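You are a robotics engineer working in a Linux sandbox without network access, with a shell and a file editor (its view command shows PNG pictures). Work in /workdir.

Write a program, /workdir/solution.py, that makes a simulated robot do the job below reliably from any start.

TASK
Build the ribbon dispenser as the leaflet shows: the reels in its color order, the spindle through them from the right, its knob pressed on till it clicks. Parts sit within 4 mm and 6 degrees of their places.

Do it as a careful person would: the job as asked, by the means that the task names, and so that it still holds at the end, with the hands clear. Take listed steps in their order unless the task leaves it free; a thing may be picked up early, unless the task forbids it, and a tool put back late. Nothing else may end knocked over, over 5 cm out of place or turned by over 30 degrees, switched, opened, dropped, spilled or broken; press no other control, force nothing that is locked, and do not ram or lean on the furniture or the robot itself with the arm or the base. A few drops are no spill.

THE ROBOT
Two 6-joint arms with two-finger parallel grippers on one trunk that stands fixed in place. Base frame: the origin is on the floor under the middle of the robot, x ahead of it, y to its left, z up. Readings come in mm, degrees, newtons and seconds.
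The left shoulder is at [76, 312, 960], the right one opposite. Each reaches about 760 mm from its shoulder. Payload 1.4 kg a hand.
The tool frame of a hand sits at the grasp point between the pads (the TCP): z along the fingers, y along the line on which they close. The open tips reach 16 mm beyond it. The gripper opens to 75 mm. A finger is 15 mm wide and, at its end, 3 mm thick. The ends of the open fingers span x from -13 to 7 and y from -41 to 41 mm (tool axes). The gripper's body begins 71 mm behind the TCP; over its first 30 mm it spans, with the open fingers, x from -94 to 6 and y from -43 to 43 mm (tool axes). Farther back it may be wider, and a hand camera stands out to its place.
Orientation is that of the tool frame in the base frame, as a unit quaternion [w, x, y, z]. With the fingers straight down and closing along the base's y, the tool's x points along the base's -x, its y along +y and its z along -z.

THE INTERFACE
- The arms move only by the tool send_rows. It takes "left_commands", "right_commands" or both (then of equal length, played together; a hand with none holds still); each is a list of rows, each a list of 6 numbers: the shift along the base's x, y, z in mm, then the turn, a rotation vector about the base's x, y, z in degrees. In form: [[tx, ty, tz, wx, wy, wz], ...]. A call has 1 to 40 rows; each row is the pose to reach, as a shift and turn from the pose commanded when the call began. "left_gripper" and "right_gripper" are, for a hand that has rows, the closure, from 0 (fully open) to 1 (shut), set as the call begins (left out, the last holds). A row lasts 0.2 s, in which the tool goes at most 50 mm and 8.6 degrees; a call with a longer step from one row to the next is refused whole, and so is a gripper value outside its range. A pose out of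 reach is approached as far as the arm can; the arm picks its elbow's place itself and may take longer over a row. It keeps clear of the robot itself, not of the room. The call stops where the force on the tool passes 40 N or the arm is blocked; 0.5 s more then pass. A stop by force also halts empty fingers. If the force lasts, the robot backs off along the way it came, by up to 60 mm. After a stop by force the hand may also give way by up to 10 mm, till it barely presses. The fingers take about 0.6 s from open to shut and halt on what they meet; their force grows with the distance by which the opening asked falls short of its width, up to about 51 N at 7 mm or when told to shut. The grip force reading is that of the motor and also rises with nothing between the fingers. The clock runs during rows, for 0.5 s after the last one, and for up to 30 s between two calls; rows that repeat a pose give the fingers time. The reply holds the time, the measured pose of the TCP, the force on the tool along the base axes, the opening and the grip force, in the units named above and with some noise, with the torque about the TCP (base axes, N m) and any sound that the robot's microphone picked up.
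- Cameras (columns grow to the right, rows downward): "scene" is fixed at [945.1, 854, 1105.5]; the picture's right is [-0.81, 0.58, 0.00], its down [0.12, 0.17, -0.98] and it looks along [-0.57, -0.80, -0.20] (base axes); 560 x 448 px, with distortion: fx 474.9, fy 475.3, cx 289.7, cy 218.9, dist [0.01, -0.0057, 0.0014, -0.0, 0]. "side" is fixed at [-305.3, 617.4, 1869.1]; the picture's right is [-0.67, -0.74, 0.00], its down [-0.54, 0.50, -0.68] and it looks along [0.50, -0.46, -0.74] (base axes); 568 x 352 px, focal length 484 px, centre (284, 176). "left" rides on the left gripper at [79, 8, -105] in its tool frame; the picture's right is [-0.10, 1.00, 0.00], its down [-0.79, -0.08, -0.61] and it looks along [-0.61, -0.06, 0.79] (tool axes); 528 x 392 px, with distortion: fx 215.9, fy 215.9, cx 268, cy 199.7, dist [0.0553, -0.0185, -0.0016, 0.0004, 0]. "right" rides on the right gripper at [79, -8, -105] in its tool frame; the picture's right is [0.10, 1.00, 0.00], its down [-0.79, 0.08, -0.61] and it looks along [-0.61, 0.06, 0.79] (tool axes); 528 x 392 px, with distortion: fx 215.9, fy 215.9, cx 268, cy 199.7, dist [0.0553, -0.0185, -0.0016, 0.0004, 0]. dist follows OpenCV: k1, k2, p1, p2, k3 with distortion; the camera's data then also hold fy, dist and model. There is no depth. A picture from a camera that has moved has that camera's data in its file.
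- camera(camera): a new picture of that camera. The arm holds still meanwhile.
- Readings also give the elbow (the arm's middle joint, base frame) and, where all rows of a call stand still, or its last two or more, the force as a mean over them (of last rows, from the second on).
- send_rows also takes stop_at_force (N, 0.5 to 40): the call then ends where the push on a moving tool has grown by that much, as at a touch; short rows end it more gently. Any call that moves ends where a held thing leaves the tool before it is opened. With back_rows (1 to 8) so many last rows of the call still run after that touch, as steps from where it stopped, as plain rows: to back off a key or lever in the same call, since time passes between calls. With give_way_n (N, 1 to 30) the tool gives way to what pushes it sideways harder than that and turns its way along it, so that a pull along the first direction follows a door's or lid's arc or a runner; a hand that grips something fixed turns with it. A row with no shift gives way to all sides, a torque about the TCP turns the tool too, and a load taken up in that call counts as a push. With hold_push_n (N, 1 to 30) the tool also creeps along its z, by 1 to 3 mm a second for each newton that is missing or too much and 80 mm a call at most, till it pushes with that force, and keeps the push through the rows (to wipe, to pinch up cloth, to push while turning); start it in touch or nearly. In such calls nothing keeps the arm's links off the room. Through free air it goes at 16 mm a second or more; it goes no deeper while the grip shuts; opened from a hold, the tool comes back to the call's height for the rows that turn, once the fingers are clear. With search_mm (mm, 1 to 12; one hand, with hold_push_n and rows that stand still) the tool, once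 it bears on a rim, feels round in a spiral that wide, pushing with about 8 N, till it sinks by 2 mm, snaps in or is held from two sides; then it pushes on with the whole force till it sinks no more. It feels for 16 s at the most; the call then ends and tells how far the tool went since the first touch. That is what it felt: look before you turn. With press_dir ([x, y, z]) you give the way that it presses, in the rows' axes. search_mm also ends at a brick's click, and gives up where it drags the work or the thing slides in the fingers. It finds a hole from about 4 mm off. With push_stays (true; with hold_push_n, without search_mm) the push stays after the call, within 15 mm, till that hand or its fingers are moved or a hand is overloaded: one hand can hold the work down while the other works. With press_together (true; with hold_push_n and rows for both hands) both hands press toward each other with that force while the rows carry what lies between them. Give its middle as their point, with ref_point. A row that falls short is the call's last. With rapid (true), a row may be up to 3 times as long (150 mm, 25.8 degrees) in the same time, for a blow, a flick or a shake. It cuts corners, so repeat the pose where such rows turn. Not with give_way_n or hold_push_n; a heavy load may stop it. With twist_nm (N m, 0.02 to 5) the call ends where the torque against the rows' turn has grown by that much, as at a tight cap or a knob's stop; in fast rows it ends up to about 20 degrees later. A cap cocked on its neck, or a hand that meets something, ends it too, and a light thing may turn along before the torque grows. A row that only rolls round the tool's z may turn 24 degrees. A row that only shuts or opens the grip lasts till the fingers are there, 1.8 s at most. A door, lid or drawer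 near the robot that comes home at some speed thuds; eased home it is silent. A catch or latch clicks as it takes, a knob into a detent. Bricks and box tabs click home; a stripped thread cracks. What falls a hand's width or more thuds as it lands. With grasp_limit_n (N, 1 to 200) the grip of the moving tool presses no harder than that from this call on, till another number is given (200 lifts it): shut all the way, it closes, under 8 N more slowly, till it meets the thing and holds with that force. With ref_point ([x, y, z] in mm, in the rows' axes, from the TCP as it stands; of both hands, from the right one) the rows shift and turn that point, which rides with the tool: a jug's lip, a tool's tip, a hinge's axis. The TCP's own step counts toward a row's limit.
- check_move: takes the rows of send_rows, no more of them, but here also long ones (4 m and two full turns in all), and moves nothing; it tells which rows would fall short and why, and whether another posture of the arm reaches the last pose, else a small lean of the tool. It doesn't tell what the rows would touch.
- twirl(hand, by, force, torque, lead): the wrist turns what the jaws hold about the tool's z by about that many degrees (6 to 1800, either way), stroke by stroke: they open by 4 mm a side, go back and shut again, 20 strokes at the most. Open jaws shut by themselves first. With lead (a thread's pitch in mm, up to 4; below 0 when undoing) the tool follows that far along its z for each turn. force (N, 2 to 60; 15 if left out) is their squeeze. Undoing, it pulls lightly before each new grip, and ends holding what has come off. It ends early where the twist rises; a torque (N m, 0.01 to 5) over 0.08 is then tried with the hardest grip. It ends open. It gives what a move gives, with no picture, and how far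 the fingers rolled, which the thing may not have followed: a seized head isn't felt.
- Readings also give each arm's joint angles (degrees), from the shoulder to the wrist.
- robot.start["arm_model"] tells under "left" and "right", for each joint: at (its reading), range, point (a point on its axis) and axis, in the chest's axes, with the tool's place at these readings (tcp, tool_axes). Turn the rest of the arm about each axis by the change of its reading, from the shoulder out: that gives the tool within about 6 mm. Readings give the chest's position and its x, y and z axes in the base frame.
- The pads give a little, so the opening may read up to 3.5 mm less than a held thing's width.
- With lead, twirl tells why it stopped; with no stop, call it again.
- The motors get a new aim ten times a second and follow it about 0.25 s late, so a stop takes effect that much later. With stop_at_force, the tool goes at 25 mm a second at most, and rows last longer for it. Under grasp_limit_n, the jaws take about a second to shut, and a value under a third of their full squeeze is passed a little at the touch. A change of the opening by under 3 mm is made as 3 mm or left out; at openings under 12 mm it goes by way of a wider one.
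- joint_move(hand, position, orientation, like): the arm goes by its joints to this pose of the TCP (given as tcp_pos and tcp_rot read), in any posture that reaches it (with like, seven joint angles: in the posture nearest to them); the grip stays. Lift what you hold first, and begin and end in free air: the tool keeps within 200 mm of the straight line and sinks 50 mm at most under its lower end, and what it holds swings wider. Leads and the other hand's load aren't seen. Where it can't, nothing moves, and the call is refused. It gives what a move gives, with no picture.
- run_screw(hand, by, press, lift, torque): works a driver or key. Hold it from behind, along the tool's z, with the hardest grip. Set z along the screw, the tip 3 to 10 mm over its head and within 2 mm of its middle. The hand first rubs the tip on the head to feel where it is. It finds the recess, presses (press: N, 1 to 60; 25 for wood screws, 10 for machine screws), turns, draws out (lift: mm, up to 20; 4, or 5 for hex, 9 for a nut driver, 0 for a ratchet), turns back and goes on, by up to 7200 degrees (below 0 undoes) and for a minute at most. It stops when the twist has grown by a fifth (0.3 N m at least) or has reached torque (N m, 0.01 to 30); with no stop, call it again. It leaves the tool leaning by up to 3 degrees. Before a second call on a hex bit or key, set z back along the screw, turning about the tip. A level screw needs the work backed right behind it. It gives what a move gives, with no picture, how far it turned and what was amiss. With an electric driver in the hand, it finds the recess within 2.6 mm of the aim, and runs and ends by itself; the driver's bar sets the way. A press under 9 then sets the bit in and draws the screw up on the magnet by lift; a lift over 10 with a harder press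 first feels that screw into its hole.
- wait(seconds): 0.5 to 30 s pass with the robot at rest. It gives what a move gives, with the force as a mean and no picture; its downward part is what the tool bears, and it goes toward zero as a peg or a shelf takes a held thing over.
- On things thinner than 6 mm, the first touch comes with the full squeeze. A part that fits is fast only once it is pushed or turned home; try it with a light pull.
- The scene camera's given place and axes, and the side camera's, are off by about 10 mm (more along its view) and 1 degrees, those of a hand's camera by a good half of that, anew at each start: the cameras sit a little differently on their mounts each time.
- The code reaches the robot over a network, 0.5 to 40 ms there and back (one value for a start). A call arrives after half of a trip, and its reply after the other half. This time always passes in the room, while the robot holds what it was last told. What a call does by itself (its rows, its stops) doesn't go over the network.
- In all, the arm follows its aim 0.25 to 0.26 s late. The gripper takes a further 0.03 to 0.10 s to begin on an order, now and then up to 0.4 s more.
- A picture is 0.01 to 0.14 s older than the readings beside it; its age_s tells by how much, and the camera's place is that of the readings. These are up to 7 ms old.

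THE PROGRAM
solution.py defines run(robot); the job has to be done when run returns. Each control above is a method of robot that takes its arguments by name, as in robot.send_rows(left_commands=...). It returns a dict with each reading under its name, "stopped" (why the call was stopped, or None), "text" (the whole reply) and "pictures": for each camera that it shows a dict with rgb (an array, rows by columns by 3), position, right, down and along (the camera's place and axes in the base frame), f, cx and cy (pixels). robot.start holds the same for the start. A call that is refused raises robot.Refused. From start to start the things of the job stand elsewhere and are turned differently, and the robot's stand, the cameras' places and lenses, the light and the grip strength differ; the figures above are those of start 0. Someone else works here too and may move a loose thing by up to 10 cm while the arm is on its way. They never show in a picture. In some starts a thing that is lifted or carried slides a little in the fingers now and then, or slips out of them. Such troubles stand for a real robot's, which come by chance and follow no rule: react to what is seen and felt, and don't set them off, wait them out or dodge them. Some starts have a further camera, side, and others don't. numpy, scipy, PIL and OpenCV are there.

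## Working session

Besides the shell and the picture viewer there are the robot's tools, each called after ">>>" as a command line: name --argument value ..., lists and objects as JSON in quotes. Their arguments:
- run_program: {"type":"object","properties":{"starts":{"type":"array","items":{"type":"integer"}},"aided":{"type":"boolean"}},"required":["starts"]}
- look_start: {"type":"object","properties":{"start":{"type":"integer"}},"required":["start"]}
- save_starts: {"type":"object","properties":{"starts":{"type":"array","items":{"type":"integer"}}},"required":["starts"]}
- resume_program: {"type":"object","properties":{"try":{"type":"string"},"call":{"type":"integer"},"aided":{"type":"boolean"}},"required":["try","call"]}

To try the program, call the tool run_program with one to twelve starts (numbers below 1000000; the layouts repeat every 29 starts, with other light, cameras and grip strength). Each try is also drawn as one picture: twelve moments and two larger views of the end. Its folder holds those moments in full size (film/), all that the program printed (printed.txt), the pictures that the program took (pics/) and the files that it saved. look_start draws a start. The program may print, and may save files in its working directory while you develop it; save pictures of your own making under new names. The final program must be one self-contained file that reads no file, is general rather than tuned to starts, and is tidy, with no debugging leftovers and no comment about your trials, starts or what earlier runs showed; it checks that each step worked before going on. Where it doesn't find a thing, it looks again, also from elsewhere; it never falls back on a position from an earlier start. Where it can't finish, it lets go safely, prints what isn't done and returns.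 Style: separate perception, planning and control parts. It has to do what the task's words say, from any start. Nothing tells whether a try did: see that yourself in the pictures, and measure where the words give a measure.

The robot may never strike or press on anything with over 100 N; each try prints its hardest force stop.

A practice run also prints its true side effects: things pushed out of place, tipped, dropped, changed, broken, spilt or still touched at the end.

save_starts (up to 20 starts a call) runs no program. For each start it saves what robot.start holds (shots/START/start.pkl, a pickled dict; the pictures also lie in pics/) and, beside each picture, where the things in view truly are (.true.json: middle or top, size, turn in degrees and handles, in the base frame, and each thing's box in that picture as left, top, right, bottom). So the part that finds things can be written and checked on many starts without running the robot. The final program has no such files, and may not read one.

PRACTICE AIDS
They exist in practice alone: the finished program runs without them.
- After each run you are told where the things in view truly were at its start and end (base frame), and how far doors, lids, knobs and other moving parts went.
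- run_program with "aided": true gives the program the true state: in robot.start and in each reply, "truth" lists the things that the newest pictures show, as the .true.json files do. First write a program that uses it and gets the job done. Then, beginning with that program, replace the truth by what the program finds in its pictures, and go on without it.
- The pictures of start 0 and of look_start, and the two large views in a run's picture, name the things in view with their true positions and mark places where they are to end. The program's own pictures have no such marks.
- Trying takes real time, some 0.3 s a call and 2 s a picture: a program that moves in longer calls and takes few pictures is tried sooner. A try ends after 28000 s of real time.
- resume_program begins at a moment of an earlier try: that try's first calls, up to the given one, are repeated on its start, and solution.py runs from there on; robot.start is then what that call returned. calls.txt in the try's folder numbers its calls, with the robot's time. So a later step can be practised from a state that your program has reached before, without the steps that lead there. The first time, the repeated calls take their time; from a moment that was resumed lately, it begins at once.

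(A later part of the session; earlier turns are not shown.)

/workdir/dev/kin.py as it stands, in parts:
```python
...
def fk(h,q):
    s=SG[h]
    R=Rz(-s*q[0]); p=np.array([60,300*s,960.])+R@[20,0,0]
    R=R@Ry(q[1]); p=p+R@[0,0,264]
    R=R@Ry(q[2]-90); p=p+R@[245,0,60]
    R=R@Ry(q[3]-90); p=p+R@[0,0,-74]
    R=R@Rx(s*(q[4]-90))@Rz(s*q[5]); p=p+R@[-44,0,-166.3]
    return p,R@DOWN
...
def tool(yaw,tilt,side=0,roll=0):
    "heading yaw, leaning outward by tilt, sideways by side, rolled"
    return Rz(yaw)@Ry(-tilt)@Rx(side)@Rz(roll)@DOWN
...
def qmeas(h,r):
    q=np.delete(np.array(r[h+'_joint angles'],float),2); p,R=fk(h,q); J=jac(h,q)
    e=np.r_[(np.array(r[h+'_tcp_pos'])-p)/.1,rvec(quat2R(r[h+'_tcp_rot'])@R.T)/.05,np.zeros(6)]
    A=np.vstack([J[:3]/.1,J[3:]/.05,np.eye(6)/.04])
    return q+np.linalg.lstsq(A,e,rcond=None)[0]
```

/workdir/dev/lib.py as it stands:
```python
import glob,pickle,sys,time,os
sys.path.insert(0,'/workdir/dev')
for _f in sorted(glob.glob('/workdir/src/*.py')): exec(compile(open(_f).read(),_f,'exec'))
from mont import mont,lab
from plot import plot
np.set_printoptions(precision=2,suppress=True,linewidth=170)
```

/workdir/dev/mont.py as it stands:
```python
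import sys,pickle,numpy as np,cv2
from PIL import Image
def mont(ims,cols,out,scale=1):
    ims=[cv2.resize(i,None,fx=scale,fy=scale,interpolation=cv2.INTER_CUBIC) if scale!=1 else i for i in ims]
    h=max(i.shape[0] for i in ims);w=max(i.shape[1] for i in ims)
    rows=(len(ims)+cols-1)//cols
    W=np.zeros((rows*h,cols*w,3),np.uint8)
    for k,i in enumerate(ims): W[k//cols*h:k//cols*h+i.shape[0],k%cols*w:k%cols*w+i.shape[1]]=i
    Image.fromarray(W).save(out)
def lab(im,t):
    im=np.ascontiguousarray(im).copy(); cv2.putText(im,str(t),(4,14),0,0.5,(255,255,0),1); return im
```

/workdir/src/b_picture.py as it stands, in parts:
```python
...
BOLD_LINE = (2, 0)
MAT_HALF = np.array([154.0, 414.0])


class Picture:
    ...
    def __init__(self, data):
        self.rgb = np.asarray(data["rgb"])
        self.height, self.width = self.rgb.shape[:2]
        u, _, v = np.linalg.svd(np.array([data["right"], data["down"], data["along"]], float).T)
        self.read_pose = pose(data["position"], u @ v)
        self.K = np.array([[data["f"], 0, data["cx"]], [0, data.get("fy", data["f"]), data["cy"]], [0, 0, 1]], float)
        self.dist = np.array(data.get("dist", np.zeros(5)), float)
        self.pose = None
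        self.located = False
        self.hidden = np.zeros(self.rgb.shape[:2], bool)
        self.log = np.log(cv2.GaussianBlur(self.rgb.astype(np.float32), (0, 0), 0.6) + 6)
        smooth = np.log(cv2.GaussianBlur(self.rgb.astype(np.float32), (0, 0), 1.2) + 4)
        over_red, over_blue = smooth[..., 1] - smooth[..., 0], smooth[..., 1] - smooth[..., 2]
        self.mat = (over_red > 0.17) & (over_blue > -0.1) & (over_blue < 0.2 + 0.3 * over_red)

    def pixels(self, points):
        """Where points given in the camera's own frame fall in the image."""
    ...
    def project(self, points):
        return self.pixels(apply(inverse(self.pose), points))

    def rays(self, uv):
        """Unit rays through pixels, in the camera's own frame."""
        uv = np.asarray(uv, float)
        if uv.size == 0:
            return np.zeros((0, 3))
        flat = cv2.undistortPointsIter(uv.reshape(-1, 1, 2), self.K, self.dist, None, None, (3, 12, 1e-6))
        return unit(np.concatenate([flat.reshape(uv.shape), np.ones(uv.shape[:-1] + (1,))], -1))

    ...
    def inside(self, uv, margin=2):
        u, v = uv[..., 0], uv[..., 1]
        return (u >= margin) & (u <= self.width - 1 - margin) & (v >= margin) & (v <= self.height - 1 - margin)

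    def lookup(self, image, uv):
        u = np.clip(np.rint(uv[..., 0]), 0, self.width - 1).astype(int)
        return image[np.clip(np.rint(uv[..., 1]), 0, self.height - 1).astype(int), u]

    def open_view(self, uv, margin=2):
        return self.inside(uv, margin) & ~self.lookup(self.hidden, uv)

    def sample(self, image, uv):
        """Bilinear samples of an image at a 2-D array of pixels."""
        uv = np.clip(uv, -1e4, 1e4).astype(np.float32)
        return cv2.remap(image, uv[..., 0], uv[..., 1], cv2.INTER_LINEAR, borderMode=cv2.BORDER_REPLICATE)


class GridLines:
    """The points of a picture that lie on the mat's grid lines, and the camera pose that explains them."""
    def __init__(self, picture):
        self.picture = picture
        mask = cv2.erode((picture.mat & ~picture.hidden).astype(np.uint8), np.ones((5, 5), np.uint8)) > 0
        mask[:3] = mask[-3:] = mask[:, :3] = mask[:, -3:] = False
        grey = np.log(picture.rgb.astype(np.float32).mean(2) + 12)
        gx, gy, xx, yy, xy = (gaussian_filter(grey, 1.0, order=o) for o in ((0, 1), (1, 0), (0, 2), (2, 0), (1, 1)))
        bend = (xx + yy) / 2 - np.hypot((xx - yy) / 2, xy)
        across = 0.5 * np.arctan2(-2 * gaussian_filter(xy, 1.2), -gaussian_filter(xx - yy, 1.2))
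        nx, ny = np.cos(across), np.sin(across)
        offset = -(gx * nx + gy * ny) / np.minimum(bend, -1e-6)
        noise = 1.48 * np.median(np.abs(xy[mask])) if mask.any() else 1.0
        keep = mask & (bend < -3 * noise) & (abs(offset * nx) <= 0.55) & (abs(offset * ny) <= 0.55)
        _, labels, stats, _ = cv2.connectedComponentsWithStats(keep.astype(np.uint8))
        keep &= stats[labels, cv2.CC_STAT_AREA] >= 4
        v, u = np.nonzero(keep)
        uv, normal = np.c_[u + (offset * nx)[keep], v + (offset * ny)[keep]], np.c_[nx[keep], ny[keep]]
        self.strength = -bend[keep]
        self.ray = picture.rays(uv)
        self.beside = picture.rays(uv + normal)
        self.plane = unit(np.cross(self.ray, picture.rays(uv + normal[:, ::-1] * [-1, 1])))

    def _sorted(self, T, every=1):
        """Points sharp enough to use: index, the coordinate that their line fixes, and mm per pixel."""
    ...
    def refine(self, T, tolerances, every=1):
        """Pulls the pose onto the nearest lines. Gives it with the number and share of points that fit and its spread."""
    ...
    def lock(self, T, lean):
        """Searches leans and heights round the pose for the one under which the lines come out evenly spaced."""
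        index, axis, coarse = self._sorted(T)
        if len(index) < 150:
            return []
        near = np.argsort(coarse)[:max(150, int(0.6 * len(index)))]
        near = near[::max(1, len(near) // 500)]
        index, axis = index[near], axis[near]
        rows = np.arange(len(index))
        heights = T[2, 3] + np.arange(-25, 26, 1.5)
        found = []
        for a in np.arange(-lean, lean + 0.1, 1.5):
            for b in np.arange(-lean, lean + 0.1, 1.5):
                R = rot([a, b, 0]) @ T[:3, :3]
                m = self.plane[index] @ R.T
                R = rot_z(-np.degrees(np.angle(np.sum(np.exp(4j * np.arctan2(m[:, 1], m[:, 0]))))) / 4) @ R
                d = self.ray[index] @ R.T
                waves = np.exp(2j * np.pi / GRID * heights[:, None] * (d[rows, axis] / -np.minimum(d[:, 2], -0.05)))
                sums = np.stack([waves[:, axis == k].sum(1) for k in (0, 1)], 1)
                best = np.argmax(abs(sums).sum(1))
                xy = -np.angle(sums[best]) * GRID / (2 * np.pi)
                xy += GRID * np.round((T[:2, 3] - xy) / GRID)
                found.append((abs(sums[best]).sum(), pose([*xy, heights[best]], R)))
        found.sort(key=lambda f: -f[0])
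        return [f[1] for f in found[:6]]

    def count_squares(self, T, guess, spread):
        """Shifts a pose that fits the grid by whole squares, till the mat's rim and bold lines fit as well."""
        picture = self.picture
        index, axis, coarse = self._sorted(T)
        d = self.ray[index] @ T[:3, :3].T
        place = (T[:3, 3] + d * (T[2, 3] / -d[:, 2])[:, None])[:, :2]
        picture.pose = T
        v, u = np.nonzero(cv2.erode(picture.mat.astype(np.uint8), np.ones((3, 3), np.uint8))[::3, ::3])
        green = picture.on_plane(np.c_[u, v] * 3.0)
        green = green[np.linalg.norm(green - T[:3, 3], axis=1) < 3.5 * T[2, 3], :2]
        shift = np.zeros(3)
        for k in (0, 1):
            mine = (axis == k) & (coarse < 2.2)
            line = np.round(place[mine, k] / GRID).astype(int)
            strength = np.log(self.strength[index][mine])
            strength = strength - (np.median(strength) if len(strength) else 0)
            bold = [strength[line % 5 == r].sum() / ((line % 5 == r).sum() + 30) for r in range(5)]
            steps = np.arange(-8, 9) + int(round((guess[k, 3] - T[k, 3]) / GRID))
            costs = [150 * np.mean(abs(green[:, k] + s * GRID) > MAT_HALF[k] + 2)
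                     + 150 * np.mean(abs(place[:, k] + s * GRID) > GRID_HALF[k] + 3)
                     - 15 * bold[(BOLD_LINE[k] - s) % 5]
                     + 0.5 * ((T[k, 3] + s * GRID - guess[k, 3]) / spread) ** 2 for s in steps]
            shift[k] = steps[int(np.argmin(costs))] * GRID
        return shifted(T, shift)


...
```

View /workdir/view/a.png

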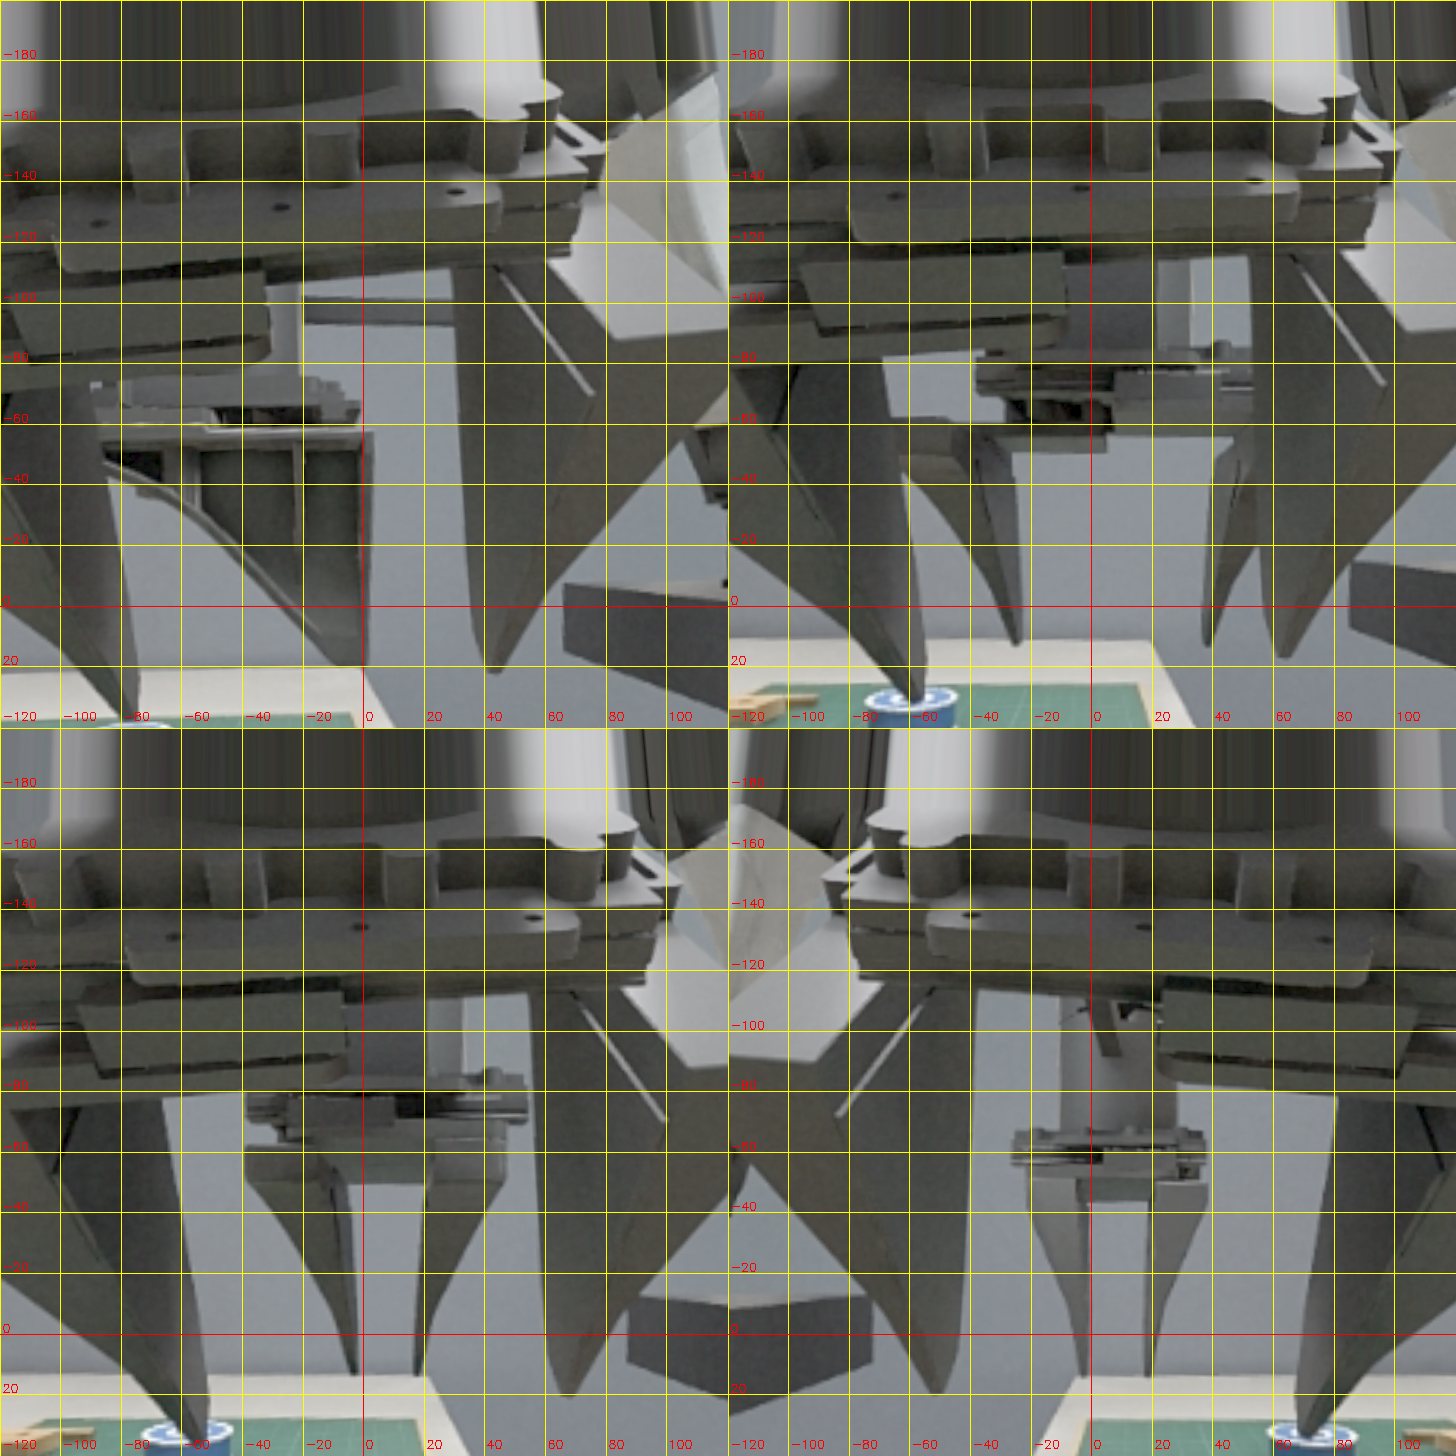

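```bash
cd /workdir; cat > src/a_geometry.py <<'E'
import numpy as np
import cv2
from scipy.ndimage import gaussian_filter
from scipy.spatial import ConvexHull
from scipy.spatial.transform import Rotation

# ======================================================================================
# Geometry: poses are 4 x 4 matrices or stacks of them, lengths are mm and angles degrees.
# ======================================================================================

EX, EY, EZ = np.eye(3)


def unit(v):
    v = np.asarray(v, float)
    return v / np.maximum(np.linalg.norm(v, axis=-1, keepdims=True), 1e-12)


def norm(v):
    return np.linalg.norm(v, axis=-1)


def rot(vector):
    """Rotation matrices of rotation vectors."""
    vector = np.asarray(vector, float)
    return Rotation.from_rotvec(np.radians(vector).reshape(-1, 3)).as_matrix().reshape(vector.shape + (3,))


def rotvec(T):
    return np.degrees(Rotation.from_matrix(T[..., :3, :3].reshape(-1, 3, 3)).as_rotvec()).reshape(T.shape[:-2] + (3,))


def pose(p=(0, 0, 0), R=np.eye(3)):
    p = np.asarray(p, float)
    T = np.zeros(np.broadcast_shapes(p.shape[:-1], R.shape[:-2]) + (4, 4))
    T[..., :3, :3], T[..., :3, 3], T[..., 3, 3] = R, p, 1
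    return T


def turn(axis, angle):
    """Poses turned about an axis through the origin."""
    return pose(R=rot(np.multiply.outer(angle, axis)))


def origin(T):
    return T[..., :3, 3]


def inverse(T):
    R = np.swapaxes(T[..., :3, :3], -1, -2)
    return pose(-(R @ T[..., :3, 3:])[..., 0], R)


def apply(T, points):
    """Points carried by one pose, or by each of a stack."""
    moved = np.asarray(points, float) @ np.swapaxes(T[..., :3, :3], -1, -2)
    return moved + (origin(T) if T.ndim == 2 else origin(T)[..., None, :])


def shifted(T, shift):
    return pose(origin(T) + shift, T[..., :3, :3])


def nudged(T, step):
    """The pose shifted by the step's first half and turned about its own origin by the second."""
    step = np.asarray(step, float)
    return pose(origin(T) + step[..., :3], rot(step[..., 3:]) @ T[..., :3, :3])


def difference(A, B):
    """The step that takes pose B to pose A."""
    return np.concatenate([origin(A) - origin(B), rotvec(A[..., :3, :3] @ np.swapaxes(B[..., :3, :3], -1, -2))], -1)


def angle_between(a, b):
    return np.degrees(np.arccos(np.clip((unit(a) * unit(b)).sum(-1), -1, 1)))


def turn_onto(a, b):
    """The smallest rotation that takes direction a to direction b."""
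    axis = np.cross(unit(a), unit(b))
    if norm(axis) < 1e-9:
        axis = np.cross(a, EX if abs(unit(a)[0]) < 0.9 else EY)
    return rot(unit(axis) * angle_between(a, b))


def frame(z, y):
    """Axes with the given z and a y as near as possible to the given one."""
    x = unit(np.cross(y, z))
    z = np.broadcast_to(unit(z), x.shape)
    return np.stack([x, np.cross(z, x), z], -1)


def twist(point, axis, at):
    """How a pose whose origin is at a place shifts and turns for one degree about an axis through a point."""
    return np.concatenate([np.radians(np.cross(axis, at - point)), axis + 0 * at], -1)


E
cat > src/b_kinematics.py <<'E'
# ======================================================================================
# The arms' nominal kinematics, in the robot's base frame. side is 1 for left, -1 for right.
# ======================================================================================

SIDES = {"left": 1, "right": -1}
JOINT_RANGE = np.array([[-148, -88, 2, -88, 2, -118], [173, 118, 175, 88, 178, 118]], float)
UPPER_ARM, FOREARM, WRIST = 264.0, np.array([245.0, 0, 60]), 74.0
WRIST_TO_TOOL = pose([-44, 0, -166.3], np.diag([-1.0, 1, -1]))
LINK_MASSES = ((1.4, (0, 0, 132)), (1.0, (122, 0, 50)), (0.45, (0, 0, -55)), (0.4, (0, 0, -10)), (0.7, (-5, 0, -70)))


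def joint_axes(side):
    return np.array([-side * EZ, EY, EY, EY, side * EX, side * EZ])


def chain(side, q):
    """The frames of the six joints and, last, of the tool."""
    offsets = ((60, 300 * side, 960), (20, 0, 0), (0, 0, UPPER_ARM), FOREARM, (0, 0, -WRIST), (0, 0, 0))
    angles = np.asarray(q, float) - [0, 0, 90, 90, 90, 0]
    frames = [np.eye(4)]
    for k, axis in enumerate(joint_axes(side)):
        frames.append(frames[-1] @ shifted(turn(axis, angles[..., k]), offsets[k]))
    return np.stack(frames[1:] + [frames[-1] @ WRIST_TO_TOOL], -3)


def joint_lines(side, frames):
    """A point on each joint's axis, and its direction."""
    return origin(frames[..., :6, :, :]), (frames[..., :6, :3, :3] @ joint_axes(side)[:, :, None])[..., 0]


def joints_for(side, tool):
    """The joint angles for tool poses, and by how many degrees they stay within the arm's range and reach."""
    wrist = tool @ inverse(WRIST_TO_TOOL)
    place = origin(wrist) - [60, 300 * side, 960]
    swing = np.degrees(np.arctan2(place[..., 1], place[..., 0]))
    R = turn(EZ, -swing) @ wrist
    pitch = np.arctan2(R[..., 0, 2], R[..., 2, 2])
    lean = -np.degrees(np.arcsin(np.clip(R[..., 1, 2], -1, 1)))
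    R = turn(EX, -lean) @ turn(EY, -np.degrees(pitch)) @ R
    roll = np.degrees(np.arctan2(R[..., 1, 0], R[..., 0, 0]))
    out, up = norm(place[..., :2]) - 20 + WRIST * np.sin(pitch), place[..., 2] + WRIST * np.cos(pitch)
    forearm = norm(FOREARM)
    cosine = (out ** 2 + up ** 2 - UPPER_ARM ** 2 - forearm ** 2) / (2 * UPPER_ARM * forearm)
    bend = np.arccos(np.clip(cosine, -1, 1))
    shoulder = np.degrees(np.arctan2(out, up) - np.arctan2(forearm * np.sin(bend), UPPER_ARM + forearm * np.cos(bend)))
    elbow = np.degrees(bend + np.arctan2(FOREARM[2], FOREARM[0]))
    q = np.stack([-side * swing, shoulder, elbow, np.degrees(pitch) + 180 - shoulder - elbow, 90 + side * lean, side * roll], -1)
    return q, joint_room(q) - 100 * np.maximum(abs(cosine) - 1, 0)


def joint_room(q):
    """Degrees to the nearest end of a joint's range; a nearly straight elbow counts as one."""
    return np.minimum(np.minimum(q - JOINT_RANGE[0], JOINT_RANGE[1] - q).min(-1), (q[..., 2] - 26) / 2)


def weight_torques(side, q):
    """What the arm's own weight puts on each joint, in N m."""
    frames = chain(side, q)
    points, axes = joint_lines(side, frames)
    torques = np.zeros(np.shape(q))
    for link, (mass, middle) in enumerate(LINK_MASSES, 1):
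        lever = apply(frames[..., link, :, :], [middle]) - points
        torques += (np.cross(lever, [0, 0, -9.81e-3 * mass]) * axes).sum(-1) * (np.arange(6) <= link)
    return torques


def read_joints(name, reply):
    """The joint angles of a reply, sharpened by its reading of the tool's pose."""
    q = np.delete(np.array(reply[name + "_joint angles"], float), 2)
    frames = chain(SIDES[name], q)
    read = pose(reply[name + "_tcp_pos"], Rotation.from_quat(np.roll(reply[name + "_tcp_rot"], -1)).as_matrix())
    weights = np.repeat([10.0, 20.0], 3)
    J = twist(*joint_lines(SIDES[name], frames), origin(frames[6])).T * weights[:, None]
    return q + np.linalg.solve(J.T @ J + 625 * np.eye(6), J.T @ (weights * difference(read, frames[6])))


E
git init -q . 2>/dev/null; mv src/b_picture.py src/d_picture.py
sed -i 's/R = rot_z(-np.degrees(np.angle(np.sum(np.exp(4j \* np.arctan2(m\[:, 1\], m\[:, 0\]))))) \/ 4) @ R/R = rot(-EZ * np.degrees(np.angle(np.sum(np.exp(4j * np.arctan2(m[:, 1], m[:, 0]))))) \/ 4) @ R/' src/d_picture.py; grep -n "rot_" src/*.py; which git
cat > dev/t1.py <<'E'
from lib import *
import kin
rng=np.random.default_rng(0)
q=rng.uniform([-60,-20,40,-80,20,-100],[60,80,150,80,160,100],(1000,6))
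for h,s in SIDES.items():
    t=time.time(); F=chain(s,q); t1=time.time(); q2,room=joints_for(s,F[:,6]); print(t1-t,time.time()-t1,np.median(abs(q2-q).max(1)),np.mean(abs(q2-q).max(1)<1e-6))
    p,R=kin.fk(h,q[0]); print(abs(F[0,6]-pose(p,R)).max(), weight_torques(s,q[0]),weight_torques(s,q[:2])[0])
st=pickle.load(open('shots/0/start.pkl','rb')); print(read_joints('left',st),kin.qmeas('left',st))
t=time.time(); [chain(1,q[0]) for i in range(100)]; print((time.time()-t)/100)
E
python dev/t1.py
```

```text
0.0016429424285888672 0.0008919239044189453 3.552713678800501e-14 0.987
0.0 [ 0.    3.38  2.35 -0.62  0.3   0.01] [ 0.    3.38  2.35 -0.62  0.3   0.01]
0.00131988525390625 0.0007915496826171875 3.552713678800501e-14 0.987
0.0 [ 0.    3.38  2.35 -0.62  0.3   0.01] [ 0.    3.38  2.35 -0.62  0.3   0.01]
[-37.79   5.01 100.98  75.5   91.01 -37.1 ] [-37.79   5.01 100.98  75.5   91.01 -37.1 ]
0.00010467767715454102which: no git in (/usr/local/sbin:/usr/local/bin:/usr/sbin:/usr/bin:/sbin:/bin)
```

```bash
cd /workdir; cat > src/c_shapes.py <<'E'
# ======================================================================================
# Shapes: things are unions of convex pieces. They serve for seeing and for keeping clear.
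# ======================================================================================


def box(x, y, z):
    return np.array([(a, b, c) for a in x for b in y for c in z], float)


def circle(radius, z, count=32):
    a = np.arange(count) * 2 * np.pi / count
    return np.c_[radius * np.cos(a), radius * np.sin(a), np.full(count, float(z))]


def lathe(*rings, count=32):
    """The corners of a piece that is round about z, from pairs of radius and z."""
    return np.vstack([circle(radius, z, count) for radius, z in rings])


def rectangle(x, y, z):
    return box(x, y, [z])[[0, 1, 3, 2]]


def along(start, end, step):
    count = max(1, int(round(norm(end - start) / step)))
    return start + np.outer((np.arange(count) + 0.5) / count, end - start)


class Shape:
    """pieces: (corners, colour) of convex solids. marks: (closed line, outward normal) of holes and rings on their faces."""

    EDGE_STEP = 2.5

    def __init__(self, pieces, marks=(), skin_step=6.0):
        self.planes, self.bounds, lines, skin = [], [], [], []
        for corners, colour in pieces:
            hull = ConvexHull(corners)
            self.planes.append(np.unique(np.round(hull.equations, 4), axis=0))
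            self.bounds.append(np.array([corners.min(0), corners.max(0)]))
            lines += self._edges(hull)
            skin += [(point, normal, colour) for point, normal in self._skin(hull, skin_step)]
        for line, normal in marks:
            lines += [(a, b, normal, normal, False) for a, b in zip(line, np.roll(line, -1, 0))]
        self.corners = np.vstack([corners for corners, _ in pieces])
        self.low, self.high = self.corners.min(0), self.corners.max(0)
        samples = [(p, unit(b - a), left, right, smooth, min(norm(b - a), self.EDGE_STEP))
                   for a, b, left, right, smooth in lines for p in along(a, b, self.EDGE_STEP)]
        self.edge, self.tangent, self.left, self.right, self.smooth, self.length = map(np.array, zip(*samples))
        points, normals, colours = map(np.array, zip(*skin))
        outer = self.distance(points + 0.3 * normals) > 0
        self.skin, self.normal, self.colour = points[outer], normals[outer], colours[outer]
        cloud = np.vstack([self.corners, self.edge[~self.smooth], self.skin])
        self.cloud = cloud[np.unique(np.round(cloud / skin_step), axis=0, return_index=True)[1]]

    @staticmethod
    def _edges(hull):
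        normals = hull.equations[:, :3]
        for face, neighbours in enumerate(hull.neighbors):
            for k, other in enumerate(neighbours):
                bend = angle_between(normals[face], normals[other])
                if other > face and bend > 0.5:
                    yield *hull.points[np.delete(hull.simplices[face], k)], normals[face], normals[other], bend < 31

    @staticmethod
    def _skin(hull, step):
        random = np.random.default_rng(0)
        a, b, c = np.moveaxis(hull.points[hull.simplices], 1, 0)
        area = np.cumsum(norm(np.cross(b - a, c - a))) / 2
        faces = np.searchsorted(area, np.arange(0, area[-1], step ** 2))
        share = random.dirichlet([1, 1, 1], len(faces))
        return zip(np.einsum("nk,nkd->nd", share, hull.points[hull.simplices[faces]]), hull.equations[faces, :3])

    def distance(self, points, far=40.0):
        """A lower bound of each point's distance from the shape, up to far; below zero inside it."""
        flat = points.reshape(-1, 3)
        result = np.full(len(flat), far)
        near = np.flatnonzero(np.maximum(self.low - flat, flat - self.high).max(1) < far)
        for planes, (low, high) in zip(self.planes, self.bounds):
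            outside = np.maximum(low - flat[near], flat[near] - high)
            gap = np.where(outside.max(1) > 0, norm(np.maximum(outside, 0)), -far)
            closer = gap < result[near]
            rows = near[closer]
            gap = np.maximum(gap[closer], (flat[rows] @ planes[:, :3].T + planes[:, 3]).max(1))
            result[rows] = np.minimum(result[rows], gap)
        return result.reshape(points.shape[:-1])

    def hides(self, eye, points, margin):
        """Which points lie in or behind the shape, grown by a margin, as seen from the eye."""
        hidden = np.zeros(len(points), bool)
        sight = points - eye
        middle = (self.low + self.high) / 2 - eye
        nearest = np.clip(sight @ middle / (sight ** 2).sum(1), 0, 1)
        rows = np.flatnonzero(norm(sight * nearest[:, None] - middle) < norm(self.high - self.low) / 2 + 2 * abs(margin))
        for planes in self.planes if len(rows) else ():
            rate = sight[rows] @ planes[:, :3].T
            cut = (margin - planes[:, :3] @ eye - planes[:, 3]) / np.where(abs(rate) < 1e-9, 1e-9, rate)
            enter, leave = np.where(rate < -1e-9, cut, 0).max(1), np.where(rate < -1e-9, 1, cut).min(1)
            hidden[rows] |= np.maximum(enter, 0) < np.minimum(leave, 1)
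        return hidden

    def outline(self, eye):
        """Which of the edge points show as lines from the eye."""
        sight = unit(eye - self.edge)
        left, right = (sight * self.left).sum(1), (sight * self.right).sum(1)
        shown = np.flatnonzero(np.where(self.smooth, left * right < 0, np.maximum(left, right) > 0.03))
        return shown[~self.hides(eye, self.edge[shown], -0.25)]


def mirrored(corners):
    return corners * [1, -1, 1]


def finger_section(z, back, front, thickness):
    return box([back, front], [0, thickness], [z])


FINGER_SECTIONS = [finger_section(*s) for s in ((16, -4, 6, 3), (-10, -28, 6.5, 7), (-38, -54, 7, 18), (-55, -90, 7.5, 25), (-68, -90, 7.5, 25))]
FINGER_PIECES = [np.vstack(FINGER_SECTIONS[k:k + 2]) for k in range(4)]
FINGERS = {1: Shape([(piece, "hand") for piece in FINGER_PIECES], skin_step=8),
           -1: Shape([(mirrored(piece), "hand") for piece in FINGER_PIECES], skin_step=8)}
PALM = Shape([(box([-94, 8], [-45, 45], [-92, -62]), "hand"), (lathe((36, -92), (36, -150), count=12) - 44 * EX, "hand")], skin_step=16)
CAMERA_HOUSING = Shape([(box([-10, 70], [-14, 14], [-125, -95]), "hand"), (box([62, 104], [-28, 28], [-135, -90]), "hand")], skin_step=14)


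def hand_shapes(tool, opening, camera=True):
    fingers = [(FINGERS[s], tool @ pose(s * opening / 2 * EY)) for s in (1, -1)]
    return fingers + [(PALM, tool)] + [(CAMERA_HOUSING, tool)] * camera


# The kit. Round parts have z along their axis; the others have the axes that they end up with.
SLOT_Y, PLATE_TOP, AXLE_HEIGHT, RAIL_HEIGHT = 82.0, 21.0, 53.0, 99.0
POCKET_Y = (56.0, 28.0, 0.0, -28.0, -56.0)
REEL_COLOURS = ("red", "yellow", "blue", "pink", "green")
ACROSS = turn(EX, -90)

BASE = Shape([(box([-40, 40], [-105, 105], [0, PLATE_TOP]), "wood"), (box([-31.5, 31.5], [-71.5, 71.5], [PLATE_TOP, 42]), "wood")],
             [(rectangle([-15.5, 15.5], [y - 6, y + 6], PLATE_TOP), EZ) for y in (SLOT_Y, -SLOT_Y)])
POST = Shape([(np.vstack([box([-26, 26], [-6, 6], [-32, 22]), box([-17, 17], [-6, 6], [40])]), "wood"),
              (box([-15, 15], [-5.5, 5.5], [-48, -32]), "wood"), (lathe((4, 40), (4, 48), (2.5, 52), count=16), "wood")],
             [(apply(ACROSS, circle(4.5, 6, 16)), EY), (apply(ACROSS, circle(6, -6, 16)), -EY)])
RAIL = Shape([(box([-15, 15], [-100, 100], [-6, 6]), "wood")],
             [(circle(4.5, 6 * s, 16) + y * EY, s * EZ) for s in (1, -1) for y in (SLOT_Y, -SLOT_Y)])
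KNOB = Shape([(lathe((12, -10), (12, 10)), "brown")], skin_step=4)
SPINDLE = Shape([(lathe((12, -10), (12, 10)), "brown"), (lathe((4, 10), (4, 192), (2.5, 198.5), count=16), "steel")], skin_step=4)
REELS = {colour: Shape([(lathe((28, -11), (28, 11), count=48), colour)],
                       [(circle(radius, 11 * s), s * EZ) for s in (1, -1) for radius in (8, 14, 24)]) for colour in REEL_COLOURS}


E
cat > src/e_fitting.py <<'E'
def in_sight(picture, points, others):
    """Which points of the board frame the picture shows, with the hands and other things in the way."""
    local = apply(inverse(picture.pose), points)
    shown = (local[:, 2] > 20) & (norm(local[:, :2]) < 1.7 * local[:, 2]) & picture.inside(picture.pixels(local), 4)
    for shape, T in list(others) + picture.hands:
        if shown.any():
            back = inverse(T)
            shown[shown] = ~shape.hides(apply(back, origin(picture.pose)), apply(back, points[shown]), 1.5)
    return shown


class EdgeSearch:
    """The lines that a shape should show in a picture, and the picture's edges found across each of them."""

    STEP = 0.5

    def __init__(self, picture, shape, T, others, reach):
        rows = shape.outline(apply(inverse(T), origin(picture.pose)))
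        rows = rows[in_sight(picture, apply(T, shape.edge[rows]), others)]
        points = apply(T, shape.edge[rows])
        self.uv = picture.project(points)
        gradient = np.stack([picture.project(points + 0.1 * axis) - self.uv for axis in np.eye(3)], -1) * 10
        tangent = (gradient @ (shape.tangent[rows] @ T[:3, :3].T)[:, :, None])[..., 0]
        self.weight = np.minimum(norm(tangent) * shape.length[rows] / 3, 1)
        tangent = unit(tangent)
        self.across = tangent[:, ::-1] * [1, -1]
        slope = (self.across[:, None] @ gradient)[:, 0]
        self.jacobian = np.c_[slope, np.radians(np.cross(points - origin(T), slope))]
        steps = np.arange(-reach - 1.5, reach + 1.6, self.STEP)
        self.offset = self.strength = np.zeros((0, len(steps) - 4))
        if len(rows):
            self._find_edges(picture, steps, tangent)

    def _find_edges(self, picture, steps, tangent):
        line = self.uv[:, None] + steps[:, None] * self.across[:, None]
        profile = sum(picture.sample(picture.smooth, line + k * tangent[:, None]) for k in (-1.2, 0, 1.2)) / 3
        change = norm(profile[:, 2:] - profile[:, :-2])
        before, at, after = change[:, :-2], change[:, 1:-1], change[:, 2:]
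        peak = (at > before) & (at >= after)
        self.offset = steps[2:-2] + peak * self.STEP * (after - before) / (2 * np.maximum(2 * at - before - after, 1e-6))
        contrast = at / (norm(profile[:, 2:-2]) + 40)
        self.strength = peak * contrast ** 2 / (contrast ** 2 + 0.08 ** 2)

    def pull(self, step, blur):
        """For the shape moved by a small step: how surely each line point has an edge near it, and how far off that is."""
        miss = self.offset - (self.jacobian @ step)[:, None]
        vote = self.strength * np.exp(-0.5 * (miss / blur) ** 2)
        total = vote.sum(1)
        return self.weight * total / (total + 0.15), (vote * miss).sum(1) / np.maximum(total, 1e-9)


def stiffness(spread, axes=np.eye(3)):
    """The information matrix of a pose known to these spreads along and about the given axes."""
    both = np.kron(np.eye(2), axes[:3, :3])
    return both @ np.diag(1 / np.square(np.asarray(spread, float))) @ both.T


class Fit:
    """A shape's pose as the edges in some pictures give it, from a start near it and a prior belief."""

    def __init__(self, shape, start, pictures, others, prior, blurs=(3, 2, 1.2, 0.7), anchor=None):
        self.pose, anchor = start, start if anchor is None else anchor
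        for blur in blurs:
            searches = [EdgeSearch(picture, shape, self.pose, others, np.ceil(2 * blur + 1)) for picture in pictures]
            J = np.vstack([search.jacobian for search in searches])
            step, away = np.zeros(6), difference(self.pose, anchor)
            for _ in range(6):
                weight, miss = np.hstack([search.pull(step, blur) for search in searches])
                self.information = J.T @ (J * weight[:, None]) / max(blur, 1) ** 2 + prior
                step += np.linalg.solve(self.information, J.T @ (weight * miss) / max(blur, 1) ** 2 - prior @ (away + step))
            self.pose = nudged(self.pose, step)
        self.seen = sum(search.weight.sum() for search in searches)
        self.support = weight.sum() / max(self.seen, 1)
        self.spread = np.sqrt(np.diag(np.linalg.inv(self.information)))


E
python - <<'E'
s=open('/workdir/src/d_picture.py').read()
s=s.replace("""        self.hidden = np.zeros(self.rgb.shape[:2], bool)
        self.log = np.log(cv2.GaussianBlur(self.rgb.astype(np.float32), (0, 0), 0.6) + 6)
""","""        self.hands = []
        self.smooth = cv2.GaussianBlur(self.rgb.astype(np.float32), (0, 0), 0.6)
""")
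s=s.replace("""    def open_view(self, uv, margin=2):
        return self.inside(uv, margin) & ~self.lookup(self.hidden, uv)

""","")
s=s.replace("(picture.mat & ~picture.hidden)","picture.mat")
a=s.index("    def count_squares"); 
s=s[:a]+'''    def square_costs(self, T):
        """How ill the mat's rim and bold lines fit if a pose that fits the grid is shifted by SQUARES along x or y."""
        picture = self.picture
        index, axis, coarse = self._sorted(T)
        d = self.ray[index] @ T[:3, :3].T
        place = (T[:3, 3] + d * (T[2, 3] / -d[:, 2])[:, None])[:, :2]
        v, u = np.mgrid[2:picture.height:4, 2:picture.width:4].reshape(2, -1)
        d = picture.rays(np.c_[u, v]) @ T[:3, :3].T
        steep = d[:, 2] < -0.28
        floor = (T[:3, 3] + d[steep] * (T[2, 3] / -d[steep, 2:]))[:, :2]
        green = floor[cv2.erode(picture.mat.astype(np.uint8), np.ones((5, 5), np.uint8))[v, u][steep] > 0]
        costs = []
        for k in (0, 1):
            mine = (axis == k) & (coarse < 2.2)
            line = np.round(place[mine, k] / GRID).astype(int)
            strength = np.log(self.strength[index][mine])
            strength = strength - (np.median(strength) if len(strength) else 0)
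            bold = [strength[line % 5 == r].sum() / ((line % 5 == r).sum() + 30) for r in range(5)]
            costs.append([150 * np.mean(abs(green[:, k] + s * GRID) > MAT_HALF[k] + 2)
                          + 150 * np.mean(abs(place[:, k] + s * GRID) > GRID_HALF[k] + 3)
                          - 15 * bold[(BOLD_LINE[k] - s) % 5] for s in SQUARES])
        return np.array(costs)


def locate(picture, guess, lean=3.0):
    """Sets the picture's pose over the board from the grid; of the poses whole squares apart, the one nearest the guess."""
    lines = GridLines(picture)
    tight = (1.0, 0.7, 0.6, 0.5, 0.5)
    T, count, share, sigma = lines.refine(guess, (4, 3, 2, 1.5, 1.2) + tight)
    if share < 0.75:
        tries = [lines.refine(start, (2, 2, 1.5, 1.2) + tight, every=3) for start in lines.lock(guess, lean)]
        if tries:
            T, count, share, sigma = lines.refine(max(tries, key=lambda t: t[2])[0], tight)
    picture.located = count >= 250 and share >= 0.7 and max(sigma[:3]) < 0.8
    squares = np.round((origin(guess) - origin(T)) / GRID) * [1, 1, 0]
    picture.pose = shifted(T, GRID * squares) if picture.located else guess
    picture.grid_fit = (count, share, sigma)
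    return lines


'''
s=s.replace("MAT_HALF = np.array([154.0, 414.0])\n","MAT_HALF = np.array([154.0, 414.0])\nSQUARES = np.arange(-15, 16)\n")
open('/workdir/src/d_picture.py','w').write(s)
E
cat >> dev/lib.py <<'E'
def overlay(p,items,scale=3,box=None,gamma=.6,others=(),flip=True):
    im=(255*(p.rgb/255.)**gamma).astype(np.uint8); im=cv2.resize(im,None,fx=scale,fy=scale,interpolation=cv2.INTER_CUBIC); U=[]
    for k,(shape,T) in enumerate(items):
        rows=shape.outline(apply(inverse(T),origin(p.pose))); pts=apply(T,shape.edge[rows]); pts=pts[in_sight(p,pts,others)]
        uv=p.project(pts); U.append(uv)
        for u in uv: cv2.circle(im,tuple(int(x) for x in np.rint(((u+.5)*scale-.5)*16)),14,[(255,0,255),(0,255,255),(255,255,0),(255,0,0)][k%4],-1,cv2.LINE_AA,4)
    if box=='auto' or isinstance(box,int):
        U=np.vstack(U) if len(np.vstack(U)) else np.array([[264,196.]]); c=(U.min(0)+U.max(0))/2; r=(U.max(0)-U.min(0))/2+15 if box=='auto' else np.array([box,box])
        box=[int(max(x,0)) for x in(c[0]-r[0],c[0]+r[0],c[1]-r[1],c[1]+r[1])]
    if box: im=im[box[2]*scale:box[3]*scale,box[0]*scale:box[1]*scale]
    return im[::-1,::-1] if flip else im
E
cd dev; time python -c "
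from lib import *
for n in 'PALM CAMERA_HOUSING BASE POST RAIL KNOB SPINDLE'.split(): s=globals()[n]; print(n,len(s.edge),len(s.skin),len(s.cloud))
print(len(FINGERS[1].cloud))"
```

```text
PALM 800 166 139
CAMERA_HOUSING 448 111 116
BASE 924 1528 1188
POST 468 321 244
RAIL 452 487 372
KNOB 320 151 106
SPINDLE 1584 440 318
193
real	0m0.908s
user	0m0.783s
sys	0m0.141s
```

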